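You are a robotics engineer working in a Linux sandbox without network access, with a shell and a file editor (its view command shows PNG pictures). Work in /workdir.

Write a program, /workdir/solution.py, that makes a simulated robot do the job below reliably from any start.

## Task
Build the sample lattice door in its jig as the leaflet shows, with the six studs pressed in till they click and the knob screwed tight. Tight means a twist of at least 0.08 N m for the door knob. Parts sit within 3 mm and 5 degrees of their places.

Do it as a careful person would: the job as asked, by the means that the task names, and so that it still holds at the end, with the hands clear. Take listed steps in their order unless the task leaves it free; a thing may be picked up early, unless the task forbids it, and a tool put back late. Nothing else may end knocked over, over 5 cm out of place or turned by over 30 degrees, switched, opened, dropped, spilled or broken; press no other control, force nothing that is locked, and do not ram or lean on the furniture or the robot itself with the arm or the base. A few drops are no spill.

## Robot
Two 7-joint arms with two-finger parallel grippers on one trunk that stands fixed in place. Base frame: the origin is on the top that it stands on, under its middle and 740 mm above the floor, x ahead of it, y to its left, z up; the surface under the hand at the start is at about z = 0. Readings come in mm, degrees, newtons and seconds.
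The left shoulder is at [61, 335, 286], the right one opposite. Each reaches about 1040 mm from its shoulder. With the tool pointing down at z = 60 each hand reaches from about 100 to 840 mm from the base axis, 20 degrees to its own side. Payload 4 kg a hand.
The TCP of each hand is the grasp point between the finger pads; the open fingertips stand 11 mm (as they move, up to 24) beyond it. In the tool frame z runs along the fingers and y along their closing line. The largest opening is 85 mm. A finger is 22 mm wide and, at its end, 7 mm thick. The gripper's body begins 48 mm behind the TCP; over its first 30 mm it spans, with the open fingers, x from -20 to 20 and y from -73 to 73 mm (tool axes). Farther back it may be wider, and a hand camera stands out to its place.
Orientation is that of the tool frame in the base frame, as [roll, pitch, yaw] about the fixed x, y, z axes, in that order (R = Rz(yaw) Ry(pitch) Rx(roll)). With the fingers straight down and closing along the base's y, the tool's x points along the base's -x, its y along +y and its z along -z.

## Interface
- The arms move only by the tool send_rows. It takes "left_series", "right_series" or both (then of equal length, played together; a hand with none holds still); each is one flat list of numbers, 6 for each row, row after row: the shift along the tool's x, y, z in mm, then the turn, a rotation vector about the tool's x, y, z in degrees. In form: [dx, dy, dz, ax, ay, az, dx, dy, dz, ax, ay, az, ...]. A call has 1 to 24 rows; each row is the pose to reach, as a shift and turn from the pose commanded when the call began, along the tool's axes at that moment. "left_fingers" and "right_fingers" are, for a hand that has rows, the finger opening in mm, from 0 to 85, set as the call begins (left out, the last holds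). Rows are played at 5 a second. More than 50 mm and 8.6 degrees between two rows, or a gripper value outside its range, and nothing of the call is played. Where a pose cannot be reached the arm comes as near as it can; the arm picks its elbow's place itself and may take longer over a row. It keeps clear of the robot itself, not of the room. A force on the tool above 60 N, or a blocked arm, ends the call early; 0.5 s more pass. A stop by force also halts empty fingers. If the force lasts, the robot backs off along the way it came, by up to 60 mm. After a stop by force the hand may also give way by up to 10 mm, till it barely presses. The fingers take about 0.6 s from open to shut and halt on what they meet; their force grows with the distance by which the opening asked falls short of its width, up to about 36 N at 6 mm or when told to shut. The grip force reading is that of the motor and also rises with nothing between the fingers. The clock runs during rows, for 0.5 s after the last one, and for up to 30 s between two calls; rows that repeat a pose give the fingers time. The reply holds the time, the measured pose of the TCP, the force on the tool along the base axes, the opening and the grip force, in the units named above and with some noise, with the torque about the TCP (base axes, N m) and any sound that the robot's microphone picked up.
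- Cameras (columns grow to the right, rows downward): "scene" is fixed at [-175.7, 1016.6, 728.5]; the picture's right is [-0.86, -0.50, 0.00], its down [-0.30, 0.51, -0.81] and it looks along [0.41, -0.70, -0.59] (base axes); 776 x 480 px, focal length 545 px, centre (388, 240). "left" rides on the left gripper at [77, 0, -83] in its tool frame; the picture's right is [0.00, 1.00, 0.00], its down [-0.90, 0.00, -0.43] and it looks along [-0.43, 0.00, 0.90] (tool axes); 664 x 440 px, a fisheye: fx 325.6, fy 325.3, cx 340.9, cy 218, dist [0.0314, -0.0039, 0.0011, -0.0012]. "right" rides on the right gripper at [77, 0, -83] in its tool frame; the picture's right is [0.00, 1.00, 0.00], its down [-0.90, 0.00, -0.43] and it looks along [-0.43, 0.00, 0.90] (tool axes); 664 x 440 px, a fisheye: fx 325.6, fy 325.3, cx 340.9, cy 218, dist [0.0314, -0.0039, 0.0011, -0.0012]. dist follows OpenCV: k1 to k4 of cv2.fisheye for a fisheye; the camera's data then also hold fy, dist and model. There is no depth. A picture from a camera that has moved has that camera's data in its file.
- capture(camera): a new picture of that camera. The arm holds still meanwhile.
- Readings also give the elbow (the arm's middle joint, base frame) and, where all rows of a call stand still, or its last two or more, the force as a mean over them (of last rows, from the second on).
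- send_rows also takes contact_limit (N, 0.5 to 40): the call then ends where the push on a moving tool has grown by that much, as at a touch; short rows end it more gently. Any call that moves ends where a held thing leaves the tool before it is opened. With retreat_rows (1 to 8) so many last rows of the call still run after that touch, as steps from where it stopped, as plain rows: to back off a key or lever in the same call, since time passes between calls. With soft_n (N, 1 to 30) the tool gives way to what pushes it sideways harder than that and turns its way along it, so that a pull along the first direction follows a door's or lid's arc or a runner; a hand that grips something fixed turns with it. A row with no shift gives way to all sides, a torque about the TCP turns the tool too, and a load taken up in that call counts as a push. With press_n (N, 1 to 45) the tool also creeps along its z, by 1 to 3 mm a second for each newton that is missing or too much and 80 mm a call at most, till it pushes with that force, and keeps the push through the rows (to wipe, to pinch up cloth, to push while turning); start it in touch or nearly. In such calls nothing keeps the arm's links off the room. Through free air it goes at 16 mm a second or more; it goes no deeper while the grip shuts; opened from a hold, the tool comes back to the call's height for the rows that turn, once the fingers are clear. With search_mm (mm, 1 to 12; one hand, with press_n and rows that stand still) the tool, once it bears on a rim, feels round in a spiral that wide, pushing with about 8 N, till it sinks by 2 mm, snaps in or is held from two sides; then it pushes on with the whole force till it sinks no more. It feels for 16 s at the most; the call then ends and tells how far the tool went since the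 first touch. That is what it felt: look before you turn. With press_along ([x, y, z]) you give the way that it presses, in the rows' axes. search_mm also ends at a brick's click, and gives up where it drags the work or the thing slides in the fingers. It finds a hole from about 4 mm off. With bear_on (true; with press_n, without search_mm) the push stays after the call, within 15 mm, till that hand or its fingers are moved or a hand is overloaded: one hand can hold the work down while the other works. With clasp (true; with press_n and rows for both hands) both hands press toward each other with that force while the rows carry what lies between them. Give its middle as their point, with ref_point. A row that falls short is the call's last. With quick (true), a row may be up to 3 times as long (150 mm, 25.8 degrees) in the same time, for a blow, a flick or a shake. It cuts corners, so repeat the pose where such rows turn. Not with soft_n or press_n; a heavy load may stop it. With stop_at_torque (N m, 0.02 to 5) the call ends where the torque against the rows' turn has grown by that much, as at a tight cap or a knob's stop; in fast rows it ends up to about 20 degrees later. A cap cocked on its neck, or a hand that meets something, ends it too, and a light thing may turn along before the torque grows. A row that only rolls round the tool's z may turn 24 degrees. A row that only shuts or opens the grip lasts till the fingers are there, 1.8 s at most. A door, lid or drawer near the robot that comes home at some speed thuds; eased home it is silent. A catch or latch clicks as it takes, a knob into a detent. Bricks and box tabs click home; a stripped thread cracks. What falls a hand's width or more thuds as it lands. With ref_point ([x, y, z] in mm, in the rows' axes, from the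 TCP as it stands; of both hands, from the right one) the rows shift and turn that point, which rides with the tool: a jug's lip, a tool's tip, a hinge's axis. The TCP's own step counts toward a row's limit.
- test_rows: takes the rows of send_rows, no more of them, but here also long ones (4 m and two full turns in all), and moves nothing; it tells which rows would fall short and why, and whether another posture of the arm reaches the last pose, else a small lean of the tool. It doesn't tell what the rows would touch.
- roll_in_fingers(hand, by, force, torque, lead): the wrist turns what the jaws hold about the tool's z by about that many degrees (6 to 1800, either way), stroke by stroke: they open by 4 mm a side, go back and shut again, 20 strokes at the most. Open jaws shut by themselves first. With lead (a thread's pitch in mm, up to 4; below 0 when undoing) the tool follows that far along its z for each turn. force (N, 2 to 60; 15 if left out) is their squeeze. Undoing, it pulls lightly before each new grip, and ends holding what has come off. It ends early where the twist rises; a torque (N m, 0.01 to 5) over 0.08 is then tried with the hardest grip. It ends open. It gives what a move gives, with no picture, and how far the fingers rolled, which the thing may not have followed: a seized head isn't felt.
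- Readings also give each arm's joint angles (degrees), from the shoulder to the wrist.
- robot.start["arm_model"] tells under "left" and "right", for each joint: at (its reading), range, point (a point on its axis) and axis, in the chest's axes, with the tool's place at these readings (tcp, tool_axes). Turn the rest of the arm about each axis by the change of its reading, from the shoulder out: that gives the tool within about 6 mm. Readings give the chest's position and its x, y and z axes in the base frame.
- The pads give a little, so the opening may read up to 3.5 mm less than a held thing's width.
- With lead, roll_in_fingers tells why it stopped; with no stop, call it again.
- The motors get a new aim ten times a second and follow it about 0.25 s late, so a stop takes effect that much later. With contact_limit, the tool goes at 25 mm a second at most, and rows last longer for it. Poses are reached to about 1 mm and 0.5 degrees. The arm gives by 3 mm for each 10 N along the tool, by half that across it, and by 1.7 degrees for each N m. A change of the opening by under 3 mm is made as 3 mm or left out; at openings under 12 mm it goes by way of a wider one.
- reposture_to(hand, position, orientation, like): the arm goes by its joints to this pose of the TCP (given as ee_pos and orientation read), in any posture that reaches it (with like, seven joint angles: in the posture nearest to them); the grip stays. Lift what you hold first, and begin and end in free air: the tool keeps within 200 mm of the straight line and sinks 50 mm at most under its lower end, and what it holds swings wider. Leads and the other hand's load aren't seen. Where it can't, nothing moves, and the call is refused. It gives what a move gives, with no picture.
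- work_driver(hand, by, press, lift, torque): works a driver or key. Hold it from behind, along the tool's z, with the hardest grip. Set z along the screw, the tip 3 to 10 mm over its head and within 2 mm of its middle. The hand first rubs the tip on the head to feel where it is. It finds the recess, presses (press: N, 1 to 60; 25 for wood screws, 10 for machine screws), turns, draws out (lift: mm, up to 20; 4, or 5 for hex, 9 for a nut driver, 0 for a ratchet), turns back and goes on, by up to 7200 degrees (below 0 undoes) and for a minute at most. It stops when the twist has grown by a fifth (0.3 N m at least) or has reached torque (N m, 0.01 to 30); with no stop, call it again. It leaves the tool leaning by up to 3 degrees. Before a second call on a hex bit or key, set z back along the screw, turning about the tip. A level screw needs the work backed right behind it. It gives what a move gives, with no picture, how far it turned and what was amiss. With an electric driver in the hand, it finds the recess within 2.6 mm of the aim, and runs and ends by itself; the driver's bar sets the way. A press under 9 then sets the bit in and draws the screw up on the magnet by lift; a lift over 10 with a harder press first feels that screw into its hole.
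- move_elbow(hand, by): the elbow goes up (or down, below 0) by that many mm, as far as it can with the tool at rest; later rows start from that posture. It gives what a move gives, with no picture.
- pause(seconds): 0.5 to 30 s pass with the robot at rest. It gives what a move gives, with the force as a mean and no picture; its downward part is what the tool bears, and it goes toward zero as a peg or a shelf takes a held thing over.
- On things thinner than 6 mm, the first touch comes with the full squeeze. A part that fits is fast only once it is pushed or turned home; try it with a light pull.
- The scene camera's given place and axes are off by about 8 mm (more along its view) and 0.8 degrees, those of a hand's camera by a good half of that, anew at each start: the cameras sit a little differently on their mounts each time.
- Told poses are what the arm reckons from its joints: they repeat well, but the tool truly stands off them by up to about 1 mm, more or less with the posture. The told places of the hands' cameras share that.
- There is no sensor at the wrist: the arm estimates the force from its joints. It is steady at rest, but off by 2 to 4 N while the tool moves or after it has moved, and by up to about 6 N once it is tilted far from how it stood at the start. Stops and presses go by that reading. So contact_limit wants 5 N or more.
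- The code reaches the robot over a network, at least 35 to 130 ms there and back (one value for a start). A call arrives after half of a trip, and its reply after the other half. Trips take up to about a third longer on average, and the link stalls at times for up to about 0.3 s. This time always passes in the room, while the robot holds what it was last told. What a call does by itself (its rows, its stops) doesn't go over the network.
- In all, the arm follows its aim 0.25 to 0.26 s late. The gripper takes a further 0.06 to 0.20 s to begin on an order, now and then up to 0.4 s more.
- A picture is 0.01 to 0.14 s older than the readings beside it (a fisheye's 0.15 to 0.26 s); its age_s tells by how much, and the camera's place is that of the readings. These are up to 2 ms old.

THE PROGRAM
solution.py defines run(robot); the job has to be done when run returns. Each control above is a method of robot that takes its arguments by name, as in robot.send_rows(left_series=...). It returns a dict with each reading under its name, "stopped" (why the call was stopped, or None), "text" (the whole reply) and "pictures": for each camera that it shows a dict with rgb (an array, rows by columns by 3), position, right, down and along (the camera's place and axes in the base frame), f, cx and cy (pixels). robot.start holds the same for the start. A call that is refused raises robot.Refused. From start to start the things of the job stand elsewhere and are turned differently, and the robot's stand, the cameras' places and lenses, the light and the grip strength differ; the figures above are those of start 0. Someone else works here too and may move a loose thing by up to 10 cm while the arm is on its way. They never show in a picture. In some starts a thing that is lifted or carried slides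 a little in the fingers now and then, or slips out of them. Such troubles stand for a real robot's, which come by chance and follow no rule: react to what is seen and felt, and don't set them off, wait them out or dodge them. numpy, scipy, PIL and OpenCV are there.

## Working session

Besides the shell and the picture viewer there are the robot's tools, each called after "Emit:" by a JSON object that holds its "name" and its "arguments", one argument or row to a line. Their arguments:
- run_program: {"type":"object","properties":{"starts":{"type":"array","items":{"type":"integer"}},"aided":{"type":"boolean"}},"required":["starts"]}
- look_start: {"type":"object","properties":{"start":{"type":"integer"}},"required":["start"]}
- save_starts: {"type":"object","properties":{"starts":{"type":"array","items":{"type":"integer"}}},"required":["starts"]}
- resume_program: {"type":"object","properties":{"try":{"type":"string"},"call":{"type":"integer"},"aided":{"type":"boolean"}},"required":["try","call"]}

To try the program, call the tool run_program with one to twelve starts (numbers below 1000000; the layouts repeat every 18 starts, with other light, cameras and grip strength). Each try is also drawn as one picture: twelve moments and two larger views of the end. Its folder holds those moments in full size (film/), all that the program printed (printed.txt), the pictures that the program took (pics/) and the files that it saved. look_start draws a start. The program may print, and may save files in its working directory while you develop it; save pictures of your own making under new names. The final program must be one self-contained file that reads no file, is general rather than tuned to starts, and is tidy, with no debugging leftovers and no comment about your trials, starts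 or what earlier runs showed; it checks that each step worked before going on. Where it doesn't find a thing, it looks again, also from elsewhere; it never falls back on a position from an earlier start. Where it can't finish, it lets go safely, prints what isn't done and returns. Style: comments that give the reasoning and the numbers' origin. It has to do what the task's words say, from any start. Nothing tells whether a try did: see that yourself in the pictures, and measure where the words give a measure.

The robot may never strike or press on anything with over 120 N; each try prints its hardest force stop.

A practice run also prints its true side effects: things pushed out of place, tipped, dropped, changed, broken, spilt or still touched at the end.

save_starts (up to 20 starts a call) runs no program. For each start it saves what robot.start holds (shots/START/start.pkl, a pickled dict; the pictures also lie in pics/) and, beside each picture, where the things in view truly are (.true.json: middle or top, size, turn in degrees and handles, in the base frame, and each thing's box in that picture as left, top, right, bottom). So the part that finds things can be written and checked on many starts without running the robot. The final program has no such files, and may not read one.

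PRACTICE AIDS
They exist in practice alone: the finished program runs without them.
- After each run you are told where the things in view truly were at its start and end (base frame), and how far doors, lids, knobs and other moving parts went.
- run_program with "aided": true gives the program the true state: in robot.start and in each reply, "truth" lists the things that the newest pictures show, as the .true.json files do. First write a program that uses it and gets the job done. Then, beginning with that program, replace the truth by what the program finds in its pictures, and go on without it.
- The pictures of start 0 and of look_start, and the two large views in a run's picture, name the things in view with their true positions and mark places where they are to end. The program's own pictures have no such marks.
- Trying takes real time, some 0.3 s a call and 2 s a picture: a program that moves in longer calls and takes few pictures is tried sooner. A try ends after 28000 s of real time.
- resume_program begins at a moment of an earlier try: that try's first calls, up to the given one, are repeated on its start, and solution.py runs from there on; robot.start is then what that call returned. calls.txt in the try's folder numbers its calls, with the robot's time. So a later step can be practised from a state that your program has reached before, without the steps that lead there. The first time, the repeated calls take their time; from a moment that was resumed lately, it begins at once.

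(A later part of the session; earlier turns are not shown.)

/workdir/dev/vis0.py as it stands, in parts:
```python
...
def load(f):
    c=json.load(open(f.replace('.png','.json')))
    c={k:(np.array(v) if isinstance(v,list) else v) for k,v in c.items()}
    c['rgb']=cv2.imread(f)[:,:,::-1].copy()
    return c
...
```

```bash
cd /workdir; cat lay.py; python3 lay.py | cut -c1-700; ls runs/007_start5 runs/007_start5/film; cat runs/007_start5/calls.txt | cut -c1-300
```

```text
import json,pickle,glob,numpy as np
for s in range(18):
    d=pickle.load(open(f'shots/{s}/start.pkl','rb'))
    print('== start',s,d['left_ee_pos'],d['left_orientation'],d['right_ee_pos'],d['right_orientation'],d['chest position'], d['pictures']['scene']['position'],d['pictures']['scene']['along'])
    seen={}
    for f in glob.glob(f'shots/{s}/pics/*.true.json'):
        for t in json.load(open(f))['things']:
            seen[(t['name'],tuple(t['centre']))]=t
    for k,t in sorted(seen.items()):
        print('   ',t['name'],t['centre'],t['size'],t['yaw'],t['tilt'],t['foot_top_z'],{a:b for a,b in t.items() if a not in('name','centre','size','yaw','tilt','foot_top_z','box')} or '')
== start 0 [428.6, 499.0, 342.9] [179.9, 0.0, 180.0] [376.0, 14.7, 304.9] [179.9, 0.0, 180.0] [-0.0, -0.1, 285.9] [-175.7 1016.6  728.5] [ 0.4057 -0.6954 -0.5932]
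    door stud [259.0, 318.0, 7.0] [14.0, 14.0, 28.0] 88.0 90 [-1.0, 15.0] 
    door stud [346.0, 525.0, 7.0] [14.0, 14.0, 28.0] 164.0 90 [0.0, 14.0] 
    door stud [474.0, 423.0, 7.0] [14.0, 14.0, 28.0] 90.0 90 [0.0, 14.0] 
    head rail [305.0, 360.0, 10.0] [28.0, 170.0, 20.0] -90.0 0 [0.0, 20.0] 
    hinge stile [567.0, 529.0, 11.0] [340.0, 32.0, 22.0] 92.0 0 [0.0, 22.0] 
    kick rail [290.0, 428.0, 10.0] [33.0, 170.0, 20.0] 102.0 0 [0.0, 20.0] 
    lock rail [492.0, 288.0, 10.0] [33.0, 170.0, 20.0] -178.0 0 [0.0, 20.0] 
    lock stile [479.0, -62.0, 16.0] [340.0, 28.0, 31.0] -87.0 0 [0.0, 31.0] 
    long lattice bar [404.0, -170.0, 6.0] [186.0, 10.0, 12.0] 108.0 0 [0.0, 12.0] 
    long lattice bar [429.0, -357.0, 6.0] [186.0, 10.0, 12.0] -164.0 0 [0.0, 12.0] 
    muntin [165.0, 596.0, 6.0] [96.0, 16.0, 12.0] 102.0 0 [0.0, 12.0] 
    raised panel [169.0, -371.0, 9.0] [82.0, 48.0, 17.0] 179.0 0 [0.0, 17.0] 
    raised panel [179.0, -261.0, 9.0] [82.0, 48.0, 17.0] 50.0 0 [0.0, 17.0] 
    short lattice bar [95.0, -28.0, 6.0] [10.0, 127.0, 12.0] 178.0 0 [0.0, 12.0] 
    short lattice bar [278.0, -131.0, 6.0] [10.0, 127.0, 12.0] 79.0 0 [0.0, 12.0] 
    short lattice bar [577.0, -199.0, 6.0] [10.0, 127.0, 12.0] 13.0 0 [0.0, 12.0] 
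== start 1 [208.3, 781.8, 291.7] [180.0, 0.0, -180.0] [372.5, 54.2, 336.9] [-180.0, 0.1, 180.0] [0.1, -0.0, 285.9] [  24.3   -8.7 1114.8] [ 0.1731  0.2478 -0.9532]
    door stud [184.0, 568.0, 7.0] [14.0, 14.0, 28.0] 147.0 90 [0.0, 14.0] 
    door stud [199.0, 751.0, 7.0] [14.0, 14.0, 28.0] -94.0 90 [0.0, 14.0] 
    door stud [541.0, 606.0, 7.0] [14.0, 14.0, 28.0] 36.0 90 [0.0, 14.0] 
    head rail [379.0, 801.0, 10.0] [28.0, 170.0, 20.0] 95.0 0 [0.0, 20.0] 
    hinge stile [481.0, 518.0, 11.0] [340.0, 32.0, 22.0] -91.0 0 [0.0, 22.0] 
    kick rail [272.0, 686.0, 10.0] [33.0, 170.0, 20.0] -80.0 0 [0.0, 20.0] 
    lock rail [305.0, 622.0, 10.0] [33.0, 170.0, 20.0] -90.0 0 [0.0, 20.0] 
    lock stile [488.0, 148.0, 16.0] [340.0, 28.0, 31.0] -90.0 0 [0.0, 31.0] 
    long lattice bar [378.0, -15.0, 6.0] [186.0, 10.0, 12.0] -87.0 0 [0.0, 12.0] 
    long lattice bar [535.0, -113.0, 6.0] [186.0, 10.0, 12.0] 47.0 0 [0.0, 12.0] 
    muntin [280.0, 743.0, 6.0] [96.0, 16.0, 12.0] -4.0 0 [0.0, 12.0] 
    raised panel [147.0, -199.0, 9.0] [82.0, 48.0, 17.0] -154.0 0 [0.0, 17.0] 
    raised panel [307.0, -122.0, 9.0] [82.0, 48.0, 17.0] 118.0 0 [0.0, 17.0] 
    short lattice bar [135.0, 142.0, 6.0] [10.0, 127.0, 12.0] 164.0 0 [0.0, 12.0] 
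    short lattice bar [175.0, 310.0, 6.0] [10.0, 127.0, 12.0] 142.0 0 [0.0, 12.0] 
    short lattice bar [265.0, 60.0, 6.0] [10.0, 127.0, 12.0] -123.0 0 [0.0, 12.0] 
== start 2 [406.2, 477.9, 303.0] [-180.0, 0.1, -179.7] [375.0, 29.9, 258.7] [180.0, 0.0, -179.9] [0.1, -0.1, 285.9] [-285.6 1304.3 1400.4] [ 0.2909 -0.6055 -0.7408]
    door stud [352.0, 649.0, 7.0] [14.0, 14.0, 28.0] -108.0 90 [0.0, 14.0] 
    door stud [442.0, 390.0, 7.0] [14.0, 14.0, 28.0] -173.0 90 [0.0, 14.0] 
    door stud [552.0, 471.0, 7.0] [14.0, 14.0, 28.0] -119.0 90 [0.0, 14.0] 
    head rail [308.0, 452.0, 10.0] [28.0, 170.0, 20.0] -94.0 0 [0.0, 20.0] 
    hinge stile [487.0, 410.0, 11.0] [340.0, 32.0, 22.0] -90.0 0 [0.0, 22.0] 
    kick rail [305.0, 578.0, 10.0] [33.0, 170.0, 20.0] -90.0 0 [0.0, 20.0] 
    lock rail [305.0, 510.0, 10.0] [33.0, 170.0, 20.0] -88.0 0 [0.0, 20.0] 
    lock stile [482.0, -19.0, 16.0] [340.0, 28.0, 31.0] -85.0 0 [0.0, 31.0] 
    long lattice bar [385.0, -88.0, 6.0] [186.0, 10.0, 12.0] -92.0 0 [0.0, 12.0] 
    long lattice bar [427.0, -83.0, 6.0] [186.0, 10.0, 12.0] -90.0 0 [0.0, 12.0] 
    muntin [208.0, 674.0, 6.0] [96.0, 16.0, 12.0] 152.0 0 [0.0, 12.0] 
    raised panel [237.0, -99.0, 9.0] [82.0, 48.0, 17.0] -3.0 0 [0.0, 17.0] 
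    raised panel [251.0, -258.0, 9.0] [82.0, 48.0, 17.0] 3.0 0 [0.0, 17.0] 
    short lattice bar [134.0, 4.0, 6.0] [10.0, 127.0, 12.0] 119.0 0 [0.0, 12.0] 
    short lattice bar [167.0, 134.0, 6.0] [10.0, 127.0, 12.0] -28.0 0 [0.0, 12.0] 
    short lattice bar [330.0, -157.0, 6.0] [10.0, 127.0, 12.0] 1.0 0 [0.0, 12.0] 
== start 3 [452.4, 82.7, 309.3] [-180.0, 0.0, -179.9] [450.6, -304.7, 268.9] [179.9, 0.1, 179.9] [0.1, -0.0, 285.7] [-632.7 1132.3 1174.3] [ 0.471  -0.6555 -0.5904]
    door stud [161.0, 321.0, 7.0] [14.0, 14.0, 28.0] 70.0 90 [0.0, 14.0] 
    door stud [166.0, 103.0, 7.0] [14.0, 14.0, 28.0] -157.0 90 [0.0, 14.0] 
    door stud [547.0, 148.0, 7.0] [14.0, 14.0, 28.0] 21.0 90 [0.0, 14.0] 
    head rail [289.0, 166.0, 10.0] [28.0, 170.0, 20.0] -92.0 0 [0.0, 20.0] 
    hinge stile [484.0, 173.0, 11.0] [340.0, 32.0, 22.0] 89.0 0 [0.0, 22.0] 
    kick rail [305.0, 278.0, 10.0] [33.0, 170.0, 20.0] -90.0 0 [0.0, 20.0] 
    lock rail [303.0, 223.0, 10.0] [33.0, 170.0, 20.0] -87.0 0 [0.0, 20.0] 
    lock stile [485.0, -266.0, 16.0] [340.0, 28.0, 31.0] -89.0 0 [0.0, 31.0] 
    long lattice bar [458.0, -577.0, 6.0] [186.0, 10.0, 12.0] 172.0 0 [0.0, 12.0] 
    long lattice bar [477.0, -470.0, 6.0] [186.0, 10.0, 12.0] -5.0 0 [0.0, 12.0] 
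    muntin [424.0, 406.0, 6.0] [96.0, 16.0, 12.0] -166.0 0 [0.0, 12.0] 
    raised panel [191.0, -562.0, 9.0] [82.0, 48.0, 17.0] -166.0 0 [0.0, 17.0] 
    raised panel [230.0, -450.0, 9.0] [82.0, 48.0, 17.0] -6.0 0 [0.0, 17.0] 
    short lattice bar [228.0, -322.0, 6.0] [10.0, 127.0, 12.0] -111.0 0 [0.0, 12.0] 
    short lattice bar [310.0, -389.0, 6.0] [10.0, 127.0, 12.0] -98.0 0 [0.0, 12.0] 
    short lattice bar [440.0, -368.0, 6.0] [10.0, 127.0, 12.0] 6.0 0 [0.0, 12.0] 
== start 4 [473.5, 268.3, 304.6] [-179.9, -0.1, -179.7] [454.6, -69.2, 273.3] [-180.0, 0.0, -180.0] [0.0, -0.1, 285.8] [-227.9 1346.7 1299.2] [ 0.2613 -0.6946 -0.6703]
    door stud [218.0, 439.0, 7.0] [14.0, 14.0, 28.0] -1.0 90 [0.0, 14.0] 
    door stud [363.0, 367.0, 7.0] [14.0, 14.0, 28.0] 112.0 90 [0.0, 14.0] 
    door stud [444.0, 163.0, 7.0] [14.0, 14.0, 28.0] 127.0 90 [0.0, 14.0] 
    head rail [299.0, 279.0, 10.0] [28.0, 170.0, 20.0] -80.0 0 [0.0, 20.0] 
    hinge stile [487.0, 210.0, 11.0] [340.0, 32.0, 22.0] -90.0 0 [0.0, 22.0] 
    kick rail [238.0, 361.0, 10.0] [33.0, 170.0, 20.0] -104.0 0 [0.0, 20.0] 
    lock rail [290.0, 501.0, 10.0] [33.0, 170.0, 20.0] 99.0 0 [0.0, 20.0] 
    lock stile [465.0, -200.0, 16.0] [340.0, 28.0, 31.0] -88.0 0 [0.0, 31.0] 
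    long lattice bar [385.0, -289.0, 6.0] [186.0, 10.0, 12.0] -97.0 0 [0.0, 12.0] 
    long lattice bar [422.0, -305.0, 6.0] [186.0, 10.0, 12.0] -90.0 0 [0.0, 12.0] 
    muntin [458.0, 519.0, 6.0] [96.0, 16.0, 12.0] 180.0 0 [0.0, 12.0] 
    raised panel [168.0, -347.0, 9.0] [82.0, 48.0, 17.0] 80.0 0 [0.0, 17.0] 
    raised panel [303.0, -348.0, 9.0] [82.0, 48.0, 17.0] 18.0 0 [0.0, 17.0] 
    short lattice bar [141.0, -84.0, 6.0] [10.0, 127.0, 12.0] -56.0 0 [0.0, 12.0] 
    short lattice bar [224.0, -214.0, 6.0] [10.0, 127.0, 12.0] -123.0 0 [0.0, 12.0] 
    short lattice bar [455.0, -493.0, 6.0] [10.0, 127.0, 12.0] 70.0 0 [0.0, 12.0] 
== start 5 [437.9, 457.8, 275.9] [180.0, 0.0, -180.0] [373.9, 42.2, 311.7] [-179.8, 0.0, -179.8] [-0.0, 0.0, 285.8] [-124.6 1346.3  852.4] [ 0.256  -0.6412 -0.7234]
    door stud [8.0, 788.0, 7.0] [14.0, 14.0, 28.0] 102.0 90 [0.0, 14.0] 
    door stud [264.0, 1022.0, 7.0] [14.0, 14.0, 28.0] -161.0 90 [0.0, 14.0] 
    door stud [477.0, 1020.0, 7.0] [14.0, 14.0, 28.0] -137.0 90 [0.0, 14.0] 
    head rail [177.0, 882.0, 10.0] [28.0, 170.0, 20.0] -92.0 0 [0.0, 20.0] 
    hinge stile [385.0, 810.0, 11.0] [340.0, 32.0, 22.0] -91.0 0 [0.0, 22.0] 
    kick rail [131.0, 1002.0, 10.0] [33.0, 170.0, 20.0] -79.0 0 [0.0, 20.0] 
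    lock rail [153.0, 932.0, 10.0] [33.0, 170.0, 20.0] -90.0 0 [0.0, 20.0] 
    lock stile [392.0, 439.0, 16.0] [340.0, 28.0, 31.0] 87.0 0 [0.0, 31.0] 
    long lattice bar [259.0, 299.0, 6.0] [186.0, 10.0, 12.0] -86.0 0 [0.0, 12.0] 
    long lattice bar [308.0, 318.0, 6.0] [186.0, 10.0, 12.0] -94.0 0 [0.0, 12.0] 
    muntin [131.0, 1088.0, 6.0] [96.0, 16.0, 12.0] -138.0 0 [0.0, 12.0] 
    raised panel [175.0, 280.0, 9.0] [82.0, 48.0, 17.0] -13.0 0 [0.0, 17.0] 
    raised panel [223.0, 110.0, 9.0] [82.0, 48.0, 17.0] -16.0 0 [0.0, 17.0] 
    short lattice bar [-35.0, 350.0, 6.0] [10.0, 127.0, 12.0] -159.0 0 [0.0, 12.0] 
    short lattice bar [-10.0, 532.0, 6.0] [10.0, 127.0, 12.0] 158.0 0 [0.0, 12.0] 
    short lattice bar [22.0, 127.0, 6.0] [10.0, 127.0, 12.0] 62.0 0 [0.0, 12.0] 
== start 6 [429.5, 458.3, 346.8] [179.9, 0.1, 180.0] [376.2, 4.1, 249.4] [180.0, 0.0, -180.0] [0.1, 0.1, 285.7] [ -56.3 -363.6  930.7] [ 0.2334  0.5737 -0.7851]
    door stud [249.0, 646.0, 7.0] [14.0, 14.0, 28.0] -65.0 90 [0.0, 14.0] 
    door stud [495.0, 638.0, 7.0] [14.0, 14.0, 28.0] -137.0 90 [0.0, 14.0] 
    door stud [520.0, 515.0, 7.0] [14.0, 14.0, 28.0] 39.0 90 [0.0, 14.0] 
    head rail [261.0, 501.0, 10.0] [28.0, 170.0, 20.0] -91.0 0 [0.0, 20.0] 
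    hinge stile [437.0, 460.0, 11.0] [340.0, 32.0, 22.0] -90.0 0 [0.0, 22.0] 
    kick rail [218.0, 749.0, 10.0] [33.0, 170.0, 20.0] -105.0 0 [0.0, 20.0] 
    lock rail [114.0, 614.0, 10.0] [33.0, 170.0, 20.0] -63.0 0 [0.0, 20.0] 
    lock stile [408.0, 87.0, 16.0] [340.0, 28.0, 31.0] -89.0 0 [0.0, 31.0] 
    long lattice bar [345.0, -49.0, 6.0] [186.0, 10.0, 12.0] -89.0 0 [0.0, 12.0] 
    long lattice bar [372.0, -55.0, 6.0] [186.0, 10.0, 12.0] -90.0 0 [0.0, 12.0] 
    muntin [452.0, 718.0, 6.0] [96.0, 16.0, 12.0] 66.0 0 [0.0, 12.0] 
    raised panel [109.0, -74.0, 9.0] [82.0, 48.0, 17.0] 86.0 0 [0.0, 17.0] 
    raised panel [203.0, -75.0, 9.0] [82.0, 48.0, 17.0] 9.0 0 [0.0, 17.0] 
    short lattice bar [127.0, 166.0, 6.0] [10.0, 127.0, 12.0] -170.0 0 [0.0, 12.0] 
    short lattice bar [232.0, 0.0, 6.0] [10.0, 127.0, 12.0] -90.0 0 [0.0, 12.0] 
    short lattice bar [259.0, 40.0, 6.0] [10.0, 127.0, 12.0] -98.0 0 [0.0, 12.0] 
== start 7 [468.2, 589.8, 271.2] [179.9, 0.1, -180.0] [376.3, -4.6, 273.5] [180.0, 0.0, -180.0] [-0.1, 0.1, 285.7] [   7.5    8.4 1184.7] [ 0.1948  0.0238 -0.9805]
    door stud [144.0, 530.0, 7.0] [14.0, 14.0, 28.0] -64.0 90 [0.0, 14.0] 
    door stud [326.0, 592.0, 7.0] [14.0, 14.0, 28.0] 166.0 90 [0.0, 14.0] 
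    door stud [491.0, 579.0, 7.0] [14.0, 14.0, 28.0] -47.0 90 [0.0, 14.0] 
    head rail [278.0, 364.0, 10.0] [28.0, 170.0, 20.0] -92.0 0 [0.0, 20.0] 
    hinge stile [480.0, 333.0, 11.0] [340.0, 32.0, 22.0] -91.0 0 [0.0, 22.0] 
    kick rail [296.0, 474.0, 10.0] [33.0, 170.0, 20.0] -88.0 0 [0.0, 20.0] 
    lock rail [305.0, 422.0, 10.0] [33.0, 170.0, 20.0] -90.0 0 [0.0, 20.0] 
    lock stile [476.0, -104.0, 16.0] [340.0, 28.0, 31.0] -89.0 0 [0.0, 31.0] 
    long lattice bar [193.0, 100.0, 6.0] [186.0, 10.0, 12.0] 91.0 0 [0.0, 12.0] 
    long lattice bar [418.0, -304.0, 6.0] [186.0, 10.0, 12.0] -86.0 0 [0.0, 12.0] 
    muntin [345.0, 540.0, 6.0] [96.0, 16.0, 12.0] 11.0 0 [0.0, 12.0] 
    raised panel [272.0, -409.0, 9.0] [82.0, 48.0, 17.0] 156.0 0 [0.0, 17.0] 
    raised panel [342.0, -244.0, 9.0] [82.0, 48.0, 17.0] 169.0 0 [0.0, 17.0] 
    short lattice bar [138.0, -102.0, 6.0] [10.0, 127.0, 12.0] -142.0 0 [0.0, 12.0] 
    short lattice bar [178.0, -265.0, 6.0] [10.0, 127.0, 12.0] 77.0 0 [0.0, 12.0] 
    short lattice bar [352.0, -152.0, 6.0] [10.0, 127.0, 12.0] 115.0 0 [0.0, 12.0] 
== start 8 [452.1, 82.8, 258.4] [180.0, 0.0, -180.0] [458.1, -292.9, 295.5] [-179.9, 0.0, 179.9] [-0.0, -0.1, 285.8] [  20.   -74.4 1158.3] [ 0.1011 -0.0453 -0.9938]
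    door stud [332.0, 159.0, 7.0] [14.0, 14.0, 28.0] 168.0 90 [0.0, 14.0] 
    door stud [343.0, 414.0, 7.0] [14.0, 14.0, 28.0] -30.0 90 [0.0, 14.0] 
    door stud [591.0, 281.0, 7.0] [14.0, 14.0, 28.0] 48.0 90 [0.0, 14.0] 
    head rail [90.0, 171.0, 10.0] [28.0, 170.0, 20.0] 168.0 0 [0.0, 20.0] 
    hinge stile [502.0, 100.0, 11.0] [340.0, 32.0, 22.0] -90.0 0 [0.0, 22.0] 
    kick rail [305.0, 278.0, 10.0] [33.0, 170.0, 20.0] -90.0 0 [0.0, 20.0] 
    lock rail [305.0, 223.0, 10.0] [33.0, 170.0, 20.0] -90.0 0 [0.0, 20.0] 
    lock stile [489.0, -323.0, 16.0] [340.0, 28.0, 31.0] 95.0 0 [0.0, 31.0] 
    long lattice bar [210.0, -276.0, 6.0] [186.0, 10.0, 12.0] -179.0 0 [0.0, 12.0] 
    long lattice bar [390.0, -426.0, 6.0] [186.0, 10.0, 12.0] -96.0 0 [0.0, 12.0] 
    muntin [176.0, 369.0, 6.0] [96.0, 16.0, 12.0] 116.0 0 [0.0, 12.0] 
    raised panel [203.0, -445.0, 9.0] [82.0, 48.0, 17.0] 4.0 0 [0.0, 17.0] 
    raised panel [244.0, -570.0, 9.0] [82.0, 48.0, 17.0] -79.0 0 [0.0, 17.0] 
    short lattice bar [242.0, -336.0, 6.0] [10.0, 127.0, 12.0] -111.0 0 [0.0, 12.0] 
    short lattice bar [246.0, -389.0, 6.0] [10.0, 127.0, 12.0] -88.0 0 [0.0, 12.0] 
    short lattice bar [428.0, -362.0, 6.0] [10.0, 127.0, 12.0] 1.0 0 [0.0, 12.0] 
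== start 9 [429.8, 617.7, 255.6] [180.0, 0.0, -179.9] [372.6, 52.3, 243.2] [180.0, 0.0, -180.0] [0.1, 0.1, 285.7] [-111.1  864.   978.2] [ 0.3306 -0.5453 -0.7703]
    door stud [421.0, 662.0, 7.0] [14.0, 14.0, 28.0] -62.0 90 [0.0, 14.0] 
    door stud [439.0, 488.0, 7.0] [14.0, 14.0, 28.0] -124.0 90 [0.0, 14.0] 
    door stud [442.0, 288.0, 7.0] [14.0, 14.0, 28.0] -152.0 90 [0.0, 14.0] 
    head rail [225.0, 400.0, 10.0] [28.0, 170.0, 20.0] -92.0 0 [0.0, 20.0] 
    hinge stile [542.0, 593.0, 11.0] [340.0, 32.0, 22.0] -98.0 0 [0.0, 22.0] 
    kick rail [75.0, 506.0, 10.0] [33.0, 170.0, 20.0] -16.0 0 [0.0, 20.0] 
    lock rail [260.0, 474.0, 10.0] [33.0, 170.0, 20.0] -86.0 0 [0.0, 20.0] 
    lock stile [427.0, -71.0, 16.0] [340.0, 28.0, 31.0] -90.0 0 [0.0, 31.0] 
    long lattice bar [313.0, -185.0, 6.0] [186.0, 10.0, 12.0] -85.0 0 [0.0, 12.0] 
    long lattice bar [374.0, -196.0, 6.0] [186.0, 10.0, 12.0] -97.0 0 [0.0, 12.0] 
    muntin [195.0, 592.0, 6.0] [96.0, 16.0, 12.0] -106.0 0 [0.0, 12.0] 
    raised panel [193.0, -367.0, 9.0] [82.0, 48.0, 17.0] -178.0 0 [0.0, 17.0] 
    raised panel [227.0, -238.0, 9.0] [82.0, 48.0, 17.0] -21.0 0 [0.0, 17.0] 
    short lattice bar [125.0, -18.0, 6.0] [10.0, 127.0, 12.0] -103.0 0 [0.0, 12.0] 
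    short lattice bar [129.0, 89.0, 6.0] [10.0, 127.0, 12.0] 180.0 0 [0.0, 12.0] 
    short lattice bar [197.0, -114.0, 6.0] [10.0, 127.0, 12.0] 46.0 0 [0.0, 12.0] 
== start 10 [61.8, 675.8, 327.1] [180.0, 0.0, 180.0] [369.0, 73.9, 349.2] [179.9, 0.0, -179.9] [-0.0, -0.0, 285.9] [-393.3 1166.1 1229.6] [ 0.389  -0.4471 -0.8055]
    door stud [142.0, 727.0, 7.0] [14.0, 14.0, 28.0] 46.0 90 [0.0, 14.0] 
    door stud [412.0, 989.0, 7.0] [14.0, 14.0, 28.0] -164.0 90 [0.0, 14.0] 
    door stud [435.0, 706.0, 7.0] [14.0, 14.0, 28.0] -106.0 90 [0.0, 14.0] 
    head rail [305.0, 760.0, 10.0] [28.0, 170.0, 20.0] -90.0 0 [0.0, 20.0] 
    hinge stile [498.0, 709.0, 11.0] [340.0, 32.0, 22.0] -88.0 0 [0.0, 22.0] 
    kick rail [296.0, 883.0, 10.0] [33.0, 170.0, 20.0] -85.0 0 [0.0, 20.0] 
    lock rail [308.0, 823.0, 10.0] [33.0, 170.0, 20.0] -88.0 0 [0.0, 20.0] 
    lock stile [489.0, 351.0, 16.0] [340.0, 28.0, 31.0] -85.0 0 [0.0, 31.0] 
    long lattice bar [385.0, 168.0, 6.0] [186.0, 10.0, 12.0] -91.0 0 [0.0, 12.0] 
    long lattice bar [424.0, 165.0, 6.0] [186.0, 10.0, 12.0] -95.0 0 [0.0, 12.0] 
    muntin [226.0, 975.0, 6.0] [96.0, 16.0, 12.0] -35.0 0 [0.0, 12.0] 
    raised panel [96.0, 164.0, 9.0] [82.0, 48.0, 17.0] -51.0 0 [0.0, 17.0] 
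    raised panel [310.0, 114.0, 9.0] [82.0, 48.0, 17.0] -168.0 0 [0.0, 17.0] 
    short lattice bar [170.0, 335.0, 6.0] [10.0, 127.0, 12.0] 35.0 0 [0.0, 12.0] 
    short lattice bar [221.0, 8.0, 6.0] [10.0, 127.0, 12.0] -76.0 0 [0.0, 12.0] 
    short lattice bar [271.0, 210.0, 6.0] [10.0, 127.0, 12.0] -108.0 0 [0.0, 12.0] 
== start 11 [477.0, 570.3, 271.2] [180.0, -0.1, -180.0] [372.9, 50.8, 329.4] [180.0, 0.0, 180.0] [-0.1, -0.1, 285.7] [-548.6 1225.9 1386.9] [ 0.406  -0.5556 -0.7256]
    door stud [129.0, 655.0, 7.0] [14.0, 14.0, 28.0] 143.0 90 [0.0, 14.0] 
    door stud [189.0, 688.0, 7.0] [14.0, 14.0, 28.0] -46.0 90 [0.0, 14.0] 
    door stud [256.0, 423.0, 7.0] [14.0, 14.0, 28.0] 164.0 90 [0.0, 14.0] 
    head rail [305.0, 460.0, 10.0] [28.0, 170.0, 20.0] -90.0 0 [0.0, 20.0] 
    hinge stile [492.0, 439.0, 11.0] [340.0, 32.0, 22.0] -89.0 0 [0.0, 22.0] 
    kick rail [288.0, 589.0, 10.0] [33.0, 170.0, 20.0] -90.0 0 [0.0, 20.0] 
    lock rail [216.0, 510.0, 10.0] [33.0, 170.0, 20.0] -89.0 0 [0.0, 20.0] 
    lock stile [471.0, 46.0, 16.0] [340.0, 28.0, 31.0] -90.0 0 [0.0, 31.0] 
    long lattice bar [385.0, -80.0, 6.0] [186.0, 10.0, 12.0] -88.0 0 [0.0, 12.0] 
    long lattice bar [424.0, -80.0, 6.0] [186.0, 10.0, 12.0] -93.0 0 [0.0, 12.0] 
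    muntin [331.0, 681.0, 6.0] [96.0, 16.0, 12.0] -84.0 0 [0.0, 12.0] 
    raised panel [118.0, -183.0, 9.0] [82.0, 48.0, 17.0] 43.0 0 [0.0, 17.0] 
    raised panel [311.0, -109.0, 9.0] [82.0, 48.0, 17.0] -59.0 0 [0.0, 17.0] 
    short lattice bar [220.0, -155.0, 6.0] [10.0, 127.0, 12.0] 7.0 0 [0.0, 12.0] 
    short lattice bar [234.0, -1.0, 6.0] [10.0, 127.0, 12.0] -112.0 0 [0.0, 12.0] 
    short lattice bar [309.0, -244.0, 6.0] [10.0, 127.0, 12.0] 8.0 0 [0.0, 12.0] 
== start 12 [401.3, 462.0, 336.9] [180.0, 0.1, -180.0] [372.1, 57.7, 303.9] [180.0, 0.0, -180.0] [0.1, 0.0, 286.0] [-549.5 1237.6 1341. ] [ 0.4987 -0.5277 -0.6876]
    door stud [122.0, 575.0, 7.0] [14.0, 14.0, 28.0] 56.0 90 [0.0, 14.0] 
    door stud [265.0, 714.0, 7.0] [14.0, 14.0, 28.0] -122.0 90 [0.0, 14.0] 
    door stud [621.0, 642.0, 7.0] [14.0, 14.0, 28.0] 15.0 90 [0.0, 14.0] 
    head rail [305.0, 460.0, 10.0] [28.0, 170.0, 20.0] -90.0 0 [0.0, 20.0] 
    hinge stile [486.0, 442.0, 11.0] [340.0, 32.0, 22.0] -87.0 0 [0.0, 22.0] 
    kick rail [285.0, 591.0, 10.0] [33.0, 170.0, 20.0] -93.0 0 [0.0, 20.0] 
    lock rail [278.0, 524.0, 10.0] [33.0, 170.0, 20.0] -80.0 0 [0.0, 20.0] 
    lock stile [499.0, 27.0, 16.0] [340.0, 28.0, 31.0] -89.0 0 [0.0, 31.0] 
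    long lattice bar [379.0, -97.0, 6.0] [186.0, 10.0, 12.0] -92.0 0 [0.0, 12.0] 
    long lattice bar [437.0, -73.0, 6.0] [186.0, 10.0, 12.0] 94.0 0 [0.0, 12.0] 
    muntin [560.0, 497.0, 6.0] [96.0, 16.0, 12.0] -103.0 0 [0.0, 12.0] 
    raised panel [163.0, -125.0, 9.0] [82.0, 48.0, 17.0] -32.0 0 [0.0, 17.0] 
    raised panel [256.0, -298.0, 9.0] [82.0, 48.0, 17.0] -153.0 0 [0.0, 17.0] 
    short lattice bar [120.0, 100.0, 6.0] [10.0, 127.0, 12.0] 86.0 0 [0.0, 12.0] 
    short lattice bar [190.0, -32.0, 6.0] [10.0, 127.0, 12.0] -118.0 0 [0.0, 12.0] 
    short lattice bar [577.0, -190.0, 6.0] [10.0, 127.0, 12.0] 138.0 0 [0.0, 12.0] 
== start 13 [424.6, 591.2, 316.2] [-180.0, 0.0, -180.0] [375.3, 10.4, 348.0] [-179.9, -0.1, -180.0] [0.1, 0.0, 285.8] [-195.7  933.9  809.5] [ 0.4002 -0.6169 -0.6777]
    door stud [253.0, 697.0, 7.0] [14.0, 14.0, 28.0] -113.0 90 [0.0, 14.0] 
    door stud [565.0, 556.0, 7.0] [14.0, 14.0, 28.0] -2.0 90 [0.0, 14.0] 
    door stud [577.0, 684.0, 7.0] [14.0, 14.0, 28.0] -173.0 90 [0.0, 14.0] 
    head rail [291.0, 443.0, 11.0] [28.0, 170.0, 20.0] -73.0 1 [0.0, 22.0] 
    hinge stile [476.0, 530.0, 11.0] [340.0, 32.0, 22.0] 91.0 0 [0.0, 22.0] 
    kick rail [362.0, 651.0, 10.0] [33.0, 170.0, 20.0] 2.0 0 [0.0, 20.0] 
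    lock rail [305.0, 522.0, 10.0] [33.0, 170.0, 20.0] -90.0 0 [0.0, 20.0] 
    lock stile [481.0, 31.0, 16.0] [340.0, 28.0, 31.0] -89.0 0 [0.0, 31.0] 
    long lattice bar [376.0, -87.0, 6.0] [186.0, 10.0, 12.0] -91.0 0 [0.0, 12.0] 
    long lattice bar [589.0, -165.0, 6.0] [186.0, 10.0, 12.0] -109.0 0 [0.0, 12.0] 
    muntin [83.0, 479.0, 6.0] [96.0, 16.0, 12.0] 71.0 0 [0.0, 12.0] 
    raised panel [121.0, -235.0, 9.0] [82.0, 48.0, 17.0] -157.0 0 [0.0, 17.0] 
    raised panel [327.0, -270.0, 9.0] [82.0, 48.0, 17.0] 87.0 0 [0.0, 17.0] 
    short lattice bar [138.0, 105.0, 6.0] [10.0, 127.0, 12.0] 10.0 0 [0.0, 12.0] 
    short lattice bar [267.0, -152.0, 6.0] [10.0, 127.0, 12.0] 174.0 0 [0.0, 12.0] 
    short lattice bar [276.0, -53.0, 6.0] [10.0, 127.0, 12.0] -81.0 0 [0.0, 12.0] 
== start 14 [443.8, 120.3, 339.6] [-180.0, 0.0, -179.9] [451.5, -302.9, 343.4] [180.0, 0.1, -180.0] [-0.0, 0.1, 285.7] [-148.9  526.4  867.8] [ 0.4573 -0.4695 -0.7553]
    door stud [198.0, 415.0, 7.0] [14.0, 14.0, 28.0] 26.0 90 [0.0, 14.0] 
    door stud [326.0, 358.0, 7.0] [14.0, 14.0, 28.0] 4.0 90 [0.0, 14.0] 
    door stud [520.0, 301.0, 7.0] [14.0, 14.0, 28.0] 162.0 90 [0.0, 14.0] 
    head rail [261.0, 158.0, 10.0] [28.0, 170.0, 20.0] 91.0 0 [0.0, 20.0] 
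    hinge stile [487.0, 96.0, 11.0] [340.0, 32.0, 22.0] -89.0 0 [0.0, 22.0] 
    kick rail [240.0, 297.0, 10.0] [33.0, 170.0, 20.0] -76.0 0 [0.0, 20.0] 
    lock rail [305.0, 223.0, 10.0] [33.0, 170.0, 20.0] -90.0 0 [0.0, 20.0] 
    lock stile [496.0, -277.0, 16.0] [340.0, 28.0, 31.0] -90.0 0 [0.0, 31.0] 
    long lattice bar [433.0, -552.0, 6.0] [186.0, 10.0, 12.0] 174.0 0 [0.0, 12.0] 
    long lattice bar [434.0, -262.0, 6.0] [186.0, 10.0, 12.0] 90.0 0 [0.0, 12.0] 
    muntin [408.0, 406.0, 6.0] [96.0, 16.0, 12.0] 13.0 0 [0.0, 12.0] 
    raised panel [148.0, -540.0, 9.0] [82.0, 48.0, 17.0] 132.0 0 [0.0, 17.0] 
    raised panel [324.0, -619.0, 9.0] [82.0, 48.0, 17.0] -15.0 0 [0.0, 17.0] 
    short lattice bar [126.0, -71.0, 6.0] [10.0, 127.0, 12.0] 113.0 0 [0.0, 12.0] 
    short lattice bar [184.0, -240.0, 6.0] [10.0, 127.0, 12.0] 172.0 0 [0.0, 12.0] 
    short lattice bar [354.0, -445.0, 6.0] [10.0, 127.0, 12.0] -17.0 0 [0.0, 12.0] 
== start 15 [65.6, 679.9, 320.1] [180.0, 0.0, 180.0] [376.2, 9.0, 291.2] [-180.0, 0.0, 179.9] [0.1, -0.1, 285.8] [-421.6 1641.2 1315. ] [ 0.342  -0.6464 -0.682 ]
    door stud [247.0, 622.0, 7.0] [14.0, 14.0, 28.0] 168.0 90 [0.0, 14.0] 
    door stud [365.0, 889.0, 7.0] [14.0, 14.0, 28.0] 150.0 90 [0.0, 14.0] 
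    door stud [532.0, 782.0, 7.0] [14.0, 14.0, 28.0] 125.0 90 [0.0, 14.0] 
    head rail [305.0, 660.0, 10.0] [28.0, 170.0, 20.0] -90.0 0 [0.0, 20.0] 
    hinge stile [479.0, 754.0, 11.0] [340.0, 32.0, 22.0] 89.0 0 [0.0, 22.0] 
    kick rail [299.0, 790.0, 10.0] [33.0, 170.0, 20.0] -93.0 0 [0.0, 20.0] 
    lock rail [281.0, 716.0, 10.0] [33.0, 170.0, 20.0] -97.0 0 [0.0, 20.0] 
    lock stile [468.0, 252.0, 16.0] [340.0, 28.0, 31.0] -87.0 0 [0.0, 31.0] 
    long lattice bar [212.0, 150.0, 6.0] [186.0, 10.0, 12.0] -177.0 0 [0.0, 12.0] 
    long lattice bar [422.0, 95.0, 6.0] [186.0, 10.0, 12.0] -90.0 0 [0.0, 12.0] 
    muntin [217.0, 865.0, 6.0] [96.0, 16.0, 12.0] 5.0 0 [0.0, 12.0] 
    raised panel [130.0, -73.0, 9.0] [82.0, 48.0, 17.0] -149.0 0 [0.0, 17.0] 
    raised panel [351.0, 23.0, 9.0] [82.0, 48.0, 17.0] 163.0 0 [0.0, 17.0] 
    short lattice bar [54.0, 138.0, 6.0] [10.0, 127.0, 12.0] -22.0 0 [0.0, 12.0] 
    short lattice bar [201.0, 213.0, 6.0] [10.0, 127.0, 12.0] -105.0 0 [0.0, 12.0] 
    short lattice bar [288.0, 96.0, 6.0] [10.0, 127.0, 12.0] -94.0 0 [0.0, 12.0] 
== start 16 [486.5, 241.6, 244.6] [180.0, 0.0, -180.0] [438.2, -139.1, 258.6] [-180.0, 0.0, -180.0] [-0.1, 0.1, 285.8] [ -51.4  136.2 1131.1] [ 0.3158 -0.1128 -0.9421]
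    door stud [137.0, 228.0, 7.0] [14.0, 14.0, 28.0] 39.0 90 [0.0, 14.0] 
    door stud [304.0, 224.0, 7.0] [14.0, 14.0, 28.0] 30.0 90 [-1.0, 15.0] 
    door stud [441.0, 151.0, 7.0] [14.0, 14.0, 28.0] 156.0 90 [0.0, 14.0] 
    head rail [305.0, 260.0, 10.0] [28.0, 170.0, 20.0] -90.0 0 [0.0, 20.0] 
    hinge stile [487.0, 210.0, 11.0] [340.0, 32.0, 22.0] -90.0 0 [0.0, 22.0] 
    kick rail [445.0, 509.0, 10.0] [33.0, 170.0, 20.0] 86.0 0 [0.0, 20.0] 
    lock rail [308.0, 319.0, 10.0] [33.0, 170.0, 20.0] -84.0 0 [0.0, 20.0] 
    lock stile [485.0, -152.0, 16.0] [340.0, 28.0, 31.0] -88.0 0 [0.0, 31.0] 
    long lattice bar [369.0, -286.0, 6.0] [186.0, 10.0, 12.0] -90.0 0 [0.0, 12.0] 
    long lattice bar [503.0, -410.0, 6.0] [186.0, 10.0, 12.0] -43.0 0 [0.0, 12.0] 
    muntin [170.0, 313.0, 6.0] [96.0, 16.0, 12.0] -100.0 0 [0.0, 12.0] 
    raised panel [297.0, -349.0, 9.0] [82.0, 48.0, 17.0] 4.0 0 [0.0, 17.0] 
    raised panel [337.0, -461.0, 9.0] [82.0, 48.0, 17.0] -71.0 0 [0.0, 17.0] 
    short lattice bar [146.0, -86.0, 6.0] [10.0, 127.0, 12.0] -35.0 0 [0.0, 12.0] 
    short lattice bar [183.0, -215.0, 6.0] [10.0, 127.0, 12.0] -90.0 0 [0.0, 12.0] 
    short lattice bar [252.0, -253.0, 6.0] [10.0, 127.0, 12.0] 84.0 0 [0.0, 12.0] 
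== start 17 [454.8, 67.5, 247.7] [-180.0, 0.0, -180.0] [410.9, -356.4, 294.7] [180.0, 0.1, 179.9] [0.0, 0.1, 285.6] [ -618.  -1115.6  1300.8] [ 0.5108  0.4932 -0.7041]
    door stud [379.0, 300.0, 7.0] [14.0, 14.0, 28.0] -114.0 90 [0.0, 14.0] 
    door stud [527.0, 270.0, 7.0] [14.0, 14.0, 28.0] 37.0 90 [0.0, 14.0] 
    door stud [644.0, 314.0, 7.0] [14.0, 14.0, 28.0] -50.0 90 [0.0, 14.0] 
    head rail [289.0, 111.0, 10.0] [28.0, 170.0, 20.0] -89.0 0 [0.0, 20.0] 
    hinge stile [487.0, 60.0, 11.0] [340.0, 32.0, 22.0] -90.0 0 [0.0, 22.0] 
    kick rail [257.0, 238.0, 10.0] [33.0, 170.0, 20.0] -90.0 0 [0.0, 20.0] 
    lock rail [292.0, 181.0, 10.0] [33.0, 170.0, 20.0] -95.0 0 [0.0, 20.0] 
    lock stile [482.0, -310.0, 16.0] [340.0, 28.0, 31.0] -92.0 0 [0.0, 31.0] 
    long lattice bar [379.0, -645.0, 6.0] [186.0, 10.0, 12.0] 3.0 0 [0.0, 12.0] 
    long lattice bar [389.0, -460.0, 6.0] [186.0, 10.0, 12.0] -90.0 0 [0.0, 12.0] 
    muntin [226.0, 319.0, 6.0] [96.0, 16.0, 12.0] 131.0 0 [0.0, 12.0] 
    raised panel [155.0, -481.0, 9.0] [82.0, 48.0, 17.0] 32.0 0 [0.0, 17.0] 
    raised panel [554.0, -543.0, 9.0] [82.0, 48.0, 17.0] 67.0 0 [0.0, 17.0] 
    short lattice bar [217.0, -558.0, 6.0] [10.0, 127.0, 12.0] 103.0 0 [0.0, 12.0] 
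    short lattice bar [226.0, -396.0, 6.0] [10.0, 127.0, 12.0] 89.0 0 [0.0, 12.0] 
    short lattice bar [327.0, -451.0, 6.0] [10.0, 127.0, 12.0] 2.0 0 [0.0, 12.0] 
runs/007_start5:
calls.txt
film
film.png
pics
printed.txt
solution.py

runs/007_start5/film:
00_0s.png
01_0s.png
02_0s.png
03_0s.png
04_0s.png
05_0s.png
06_5s.png
07_5s.png
08_5s.png
09_5s.png
10_5s.png
11_5s.png
1 1.0 s send_rows
2 1.7 s send_rows
3 4.7 s send_rows
4 4.8 s capture
5 4.8 s capture
```

View /workdir/runs/007_start5/film/11_5s.png

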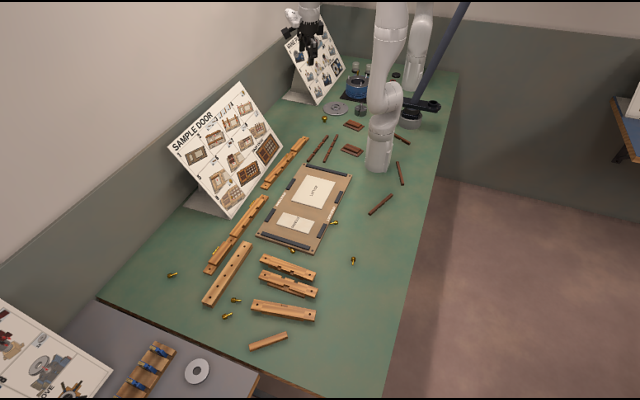

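```bash
cd /workdir; python3 -c "
import cv2,glob,numpy as np
fs=sorted(glob.glob('runs/007_start0/pics/*.png'))
print(len(fs),fs[:5])
L=[f for f in fs if 'left' in f]; R=[f for f in fs if 'right' in f]
ims=[cv2.resize(cv2.imread(f),(398,264),interpolation=cv2.INTER_AREA) for f in (L[1:11]+R[1:11])]
cv2.imwrite('pics/a.png',np.vstack([np.hstack(ims[i*5:i*5+5]) for i in range(4)]))
"; cat runs/007_start5/printed.txt | tail -20 | cut -c1-300
```

```text
23 ['runs/007_start0/pics/000_left.png', 'runs/007_start0/pics/000_right.png', 'runs/007_start0/pics/000_scene.png', 'runs/007_start0/pics/005_left.png', 'runs/007_start0/pics/006_right.png']
[43.2, 2.1, 23.7, 105.0, -5.9, 62.0, -61.5]
 4.7 [ 450.8 -526.   354.9] err [515.7 147.3  32.7] [ -1.27   8.65 121.37] F [0.4, 5.2, 1.3] w 84.8 0.0 stopped in row 12 (right hand): the arm was blocked (hand on something outside); the commanded pose is now the measured one ['stops so far: 1', 'stopped in row 12 (right hand): the arm was blocked
[5.6, 3.3, 43.1, 99.2, -16.3, 60.7, 55.9]
Traceback (most recent call last):
  File "solution.py", line 132, in run
    both(b,g,quick=True)
    ~~~~^^^^^^^^^^^^^^^^
  File "solution.py", line 120, in both
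    b.last=b.r.send_rows(**a,quick=quick)
           ~~~~~~~~~~~~~^^^^^^^^^^^^^^^^^
Refused: series must be a list of 6 to 144 entries
```

View /workdir/pics/a.png

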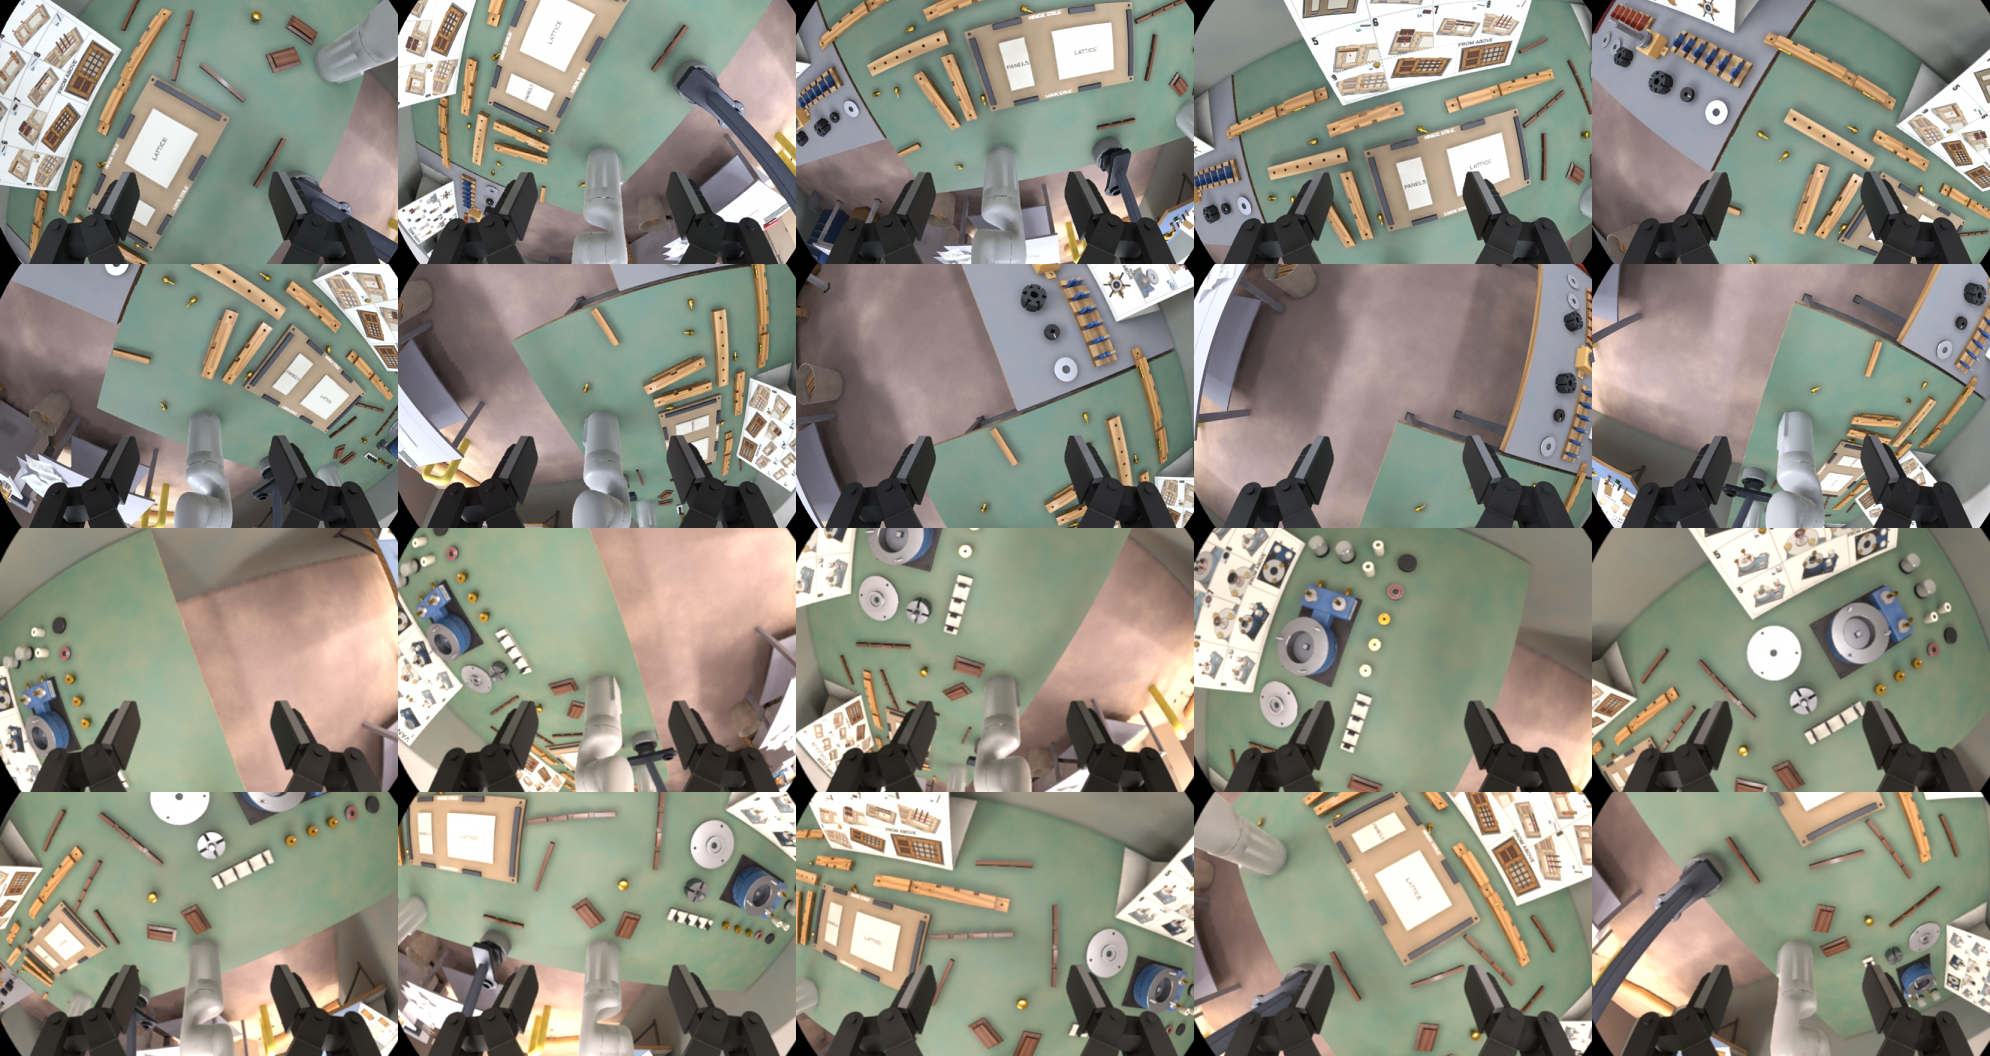

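```bash
cd /workdir; python3 -c "
import pickle,numpy as np
np.set_printoptions(precision=2,suppress=True,linewidth=170)
d,cal,per,O=pickle.load(open('dev/all.pk','rb'))
print({k:round(float(v),1) for k,v in d.items()}); print(O)
"; cat shots/16/pics/000_scene.true.json | head -c 600; ls runs/005_start16/pics | grep png | tr '\n' ' '
```

```text
{'L': 189.9, 'W': 99.8, 'z0': 0.0, 'H': 11.4, 'e0': 169.6, 'e1': 185.3, 'ew': 82.6, 'fh': 13.8, 'a0': -130.6, 'a1': -69.4, 'b0': 29.5, 'b1': 90.5, 's0': 84.8, 's1': 99.5, 'p0': -128.1, 'p1': -73.0, 'q0': -15.0, 'q1': 126.2, 'pw': 56.7, 'ph': 15.7, 'lap': 10.0, 'mid': -44.8, 'lw': 28.9, 'end': 141.8, 'pz': 9.8, 'py': 7.2, 'c': 55.4, 'pitch': 43.2, 'pw_': 10.6, 'sh': 56.8, 'ry': 7.3, 'my': 7.2, 'mw': 16.2, 'by': 19.9, 'le': 56.9, 'lz': 9.8, 'll': 93.0, 'nz': 5.5, 'nw': 11.3, 'sl': 63.7, 'sz': 5.6, 'sw': 10.9, 'PL': 41.0, 'PW': 24.1, 'Ph': 6.0, 'FL': 31.8, 'FW': 14.8, 'Fh': 16.7, 'RL': 111.0, 'RW': 16.0, 'RH': 19.9, 'ML': 47.6}
{'jig': array([325.55,  19.9 , -89.96]), 'hs': array([485.8 , 210.  , -89.99]), 'ls': array([ 486.31, -151.79,  -88.02]), 'kick': array([444.96, 506.22,  86.39]), 'lock': array([308.51, 316.19, -84.32]), 'head': array([305.32, 259.87, -89.95]), 'lb': array([ 370.16, -286.04,  -90.05]), 'sb1': array([ 252.34, -253.87,   84.38]), 'sb2': array([ 183.16, -215.58,  -89.85]), 'sb3': array([146.15, -86.39, -35.05]), 'p1': array([ 297.64, -349.38,    4.31]), 'p2': array([ 336.88, -461.88,  -70.67]), 'rack': array([428.64, 358.12, -89.99]), 'mu': array([170.9 , 311.84, -99.79])}
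{"time_s": 0.0, "things": [{"name": "hinge stile", "centre": [487.0, 210.0, 11.0], "size": [340.0, 32.0, 22.0], "yaw": -90.0, "tilt": 0, "foot_top_z": [0.0, 22.0], "box": [162, 168, 343, 241]}, {"name": "lock stile", "centre": [485.0, -152.0, 16.0], "size": [340.0, 28.0, 31.0], "yaw": -88.0, "tilt": 0, "foot_top_z": [0.0, 31.0], "box": [350, 109, 519, 182]}, {"name": "kick rail", "centre": [445.0, 509.0, 10.0], "size": [33.0, 170.0, 20.0], "yaw": 86.0, "tilt": 0, "foot_top_z": [0.0, 20.0], "box": [83, 228, 114, 304]}, {"name": "lock rail", "centre": [308.0, 319.0, 10.0], "size": [33.0, 170.0, 000_left.png 000_right.png 000_scene.png 004_left.png 006_left.png 009_left.png 011_left.png 014_left.png 016_left.png 020_left.png 025_left.png 030_left.png 035_left.png 040_left.png 045_left.png 050_left.png 055_left.png 060_left.png 065_left.png 069_left.png 074_left.png 079_left.png 083_left.png 088_right.png 090_right.png 092_right.png 095_right.png 097_right.png 101_right.png 105_right.png 110_right.png 115_right.png 119_right.png 124_right.png 128_right.png 133_right.png 137_right.png 
```

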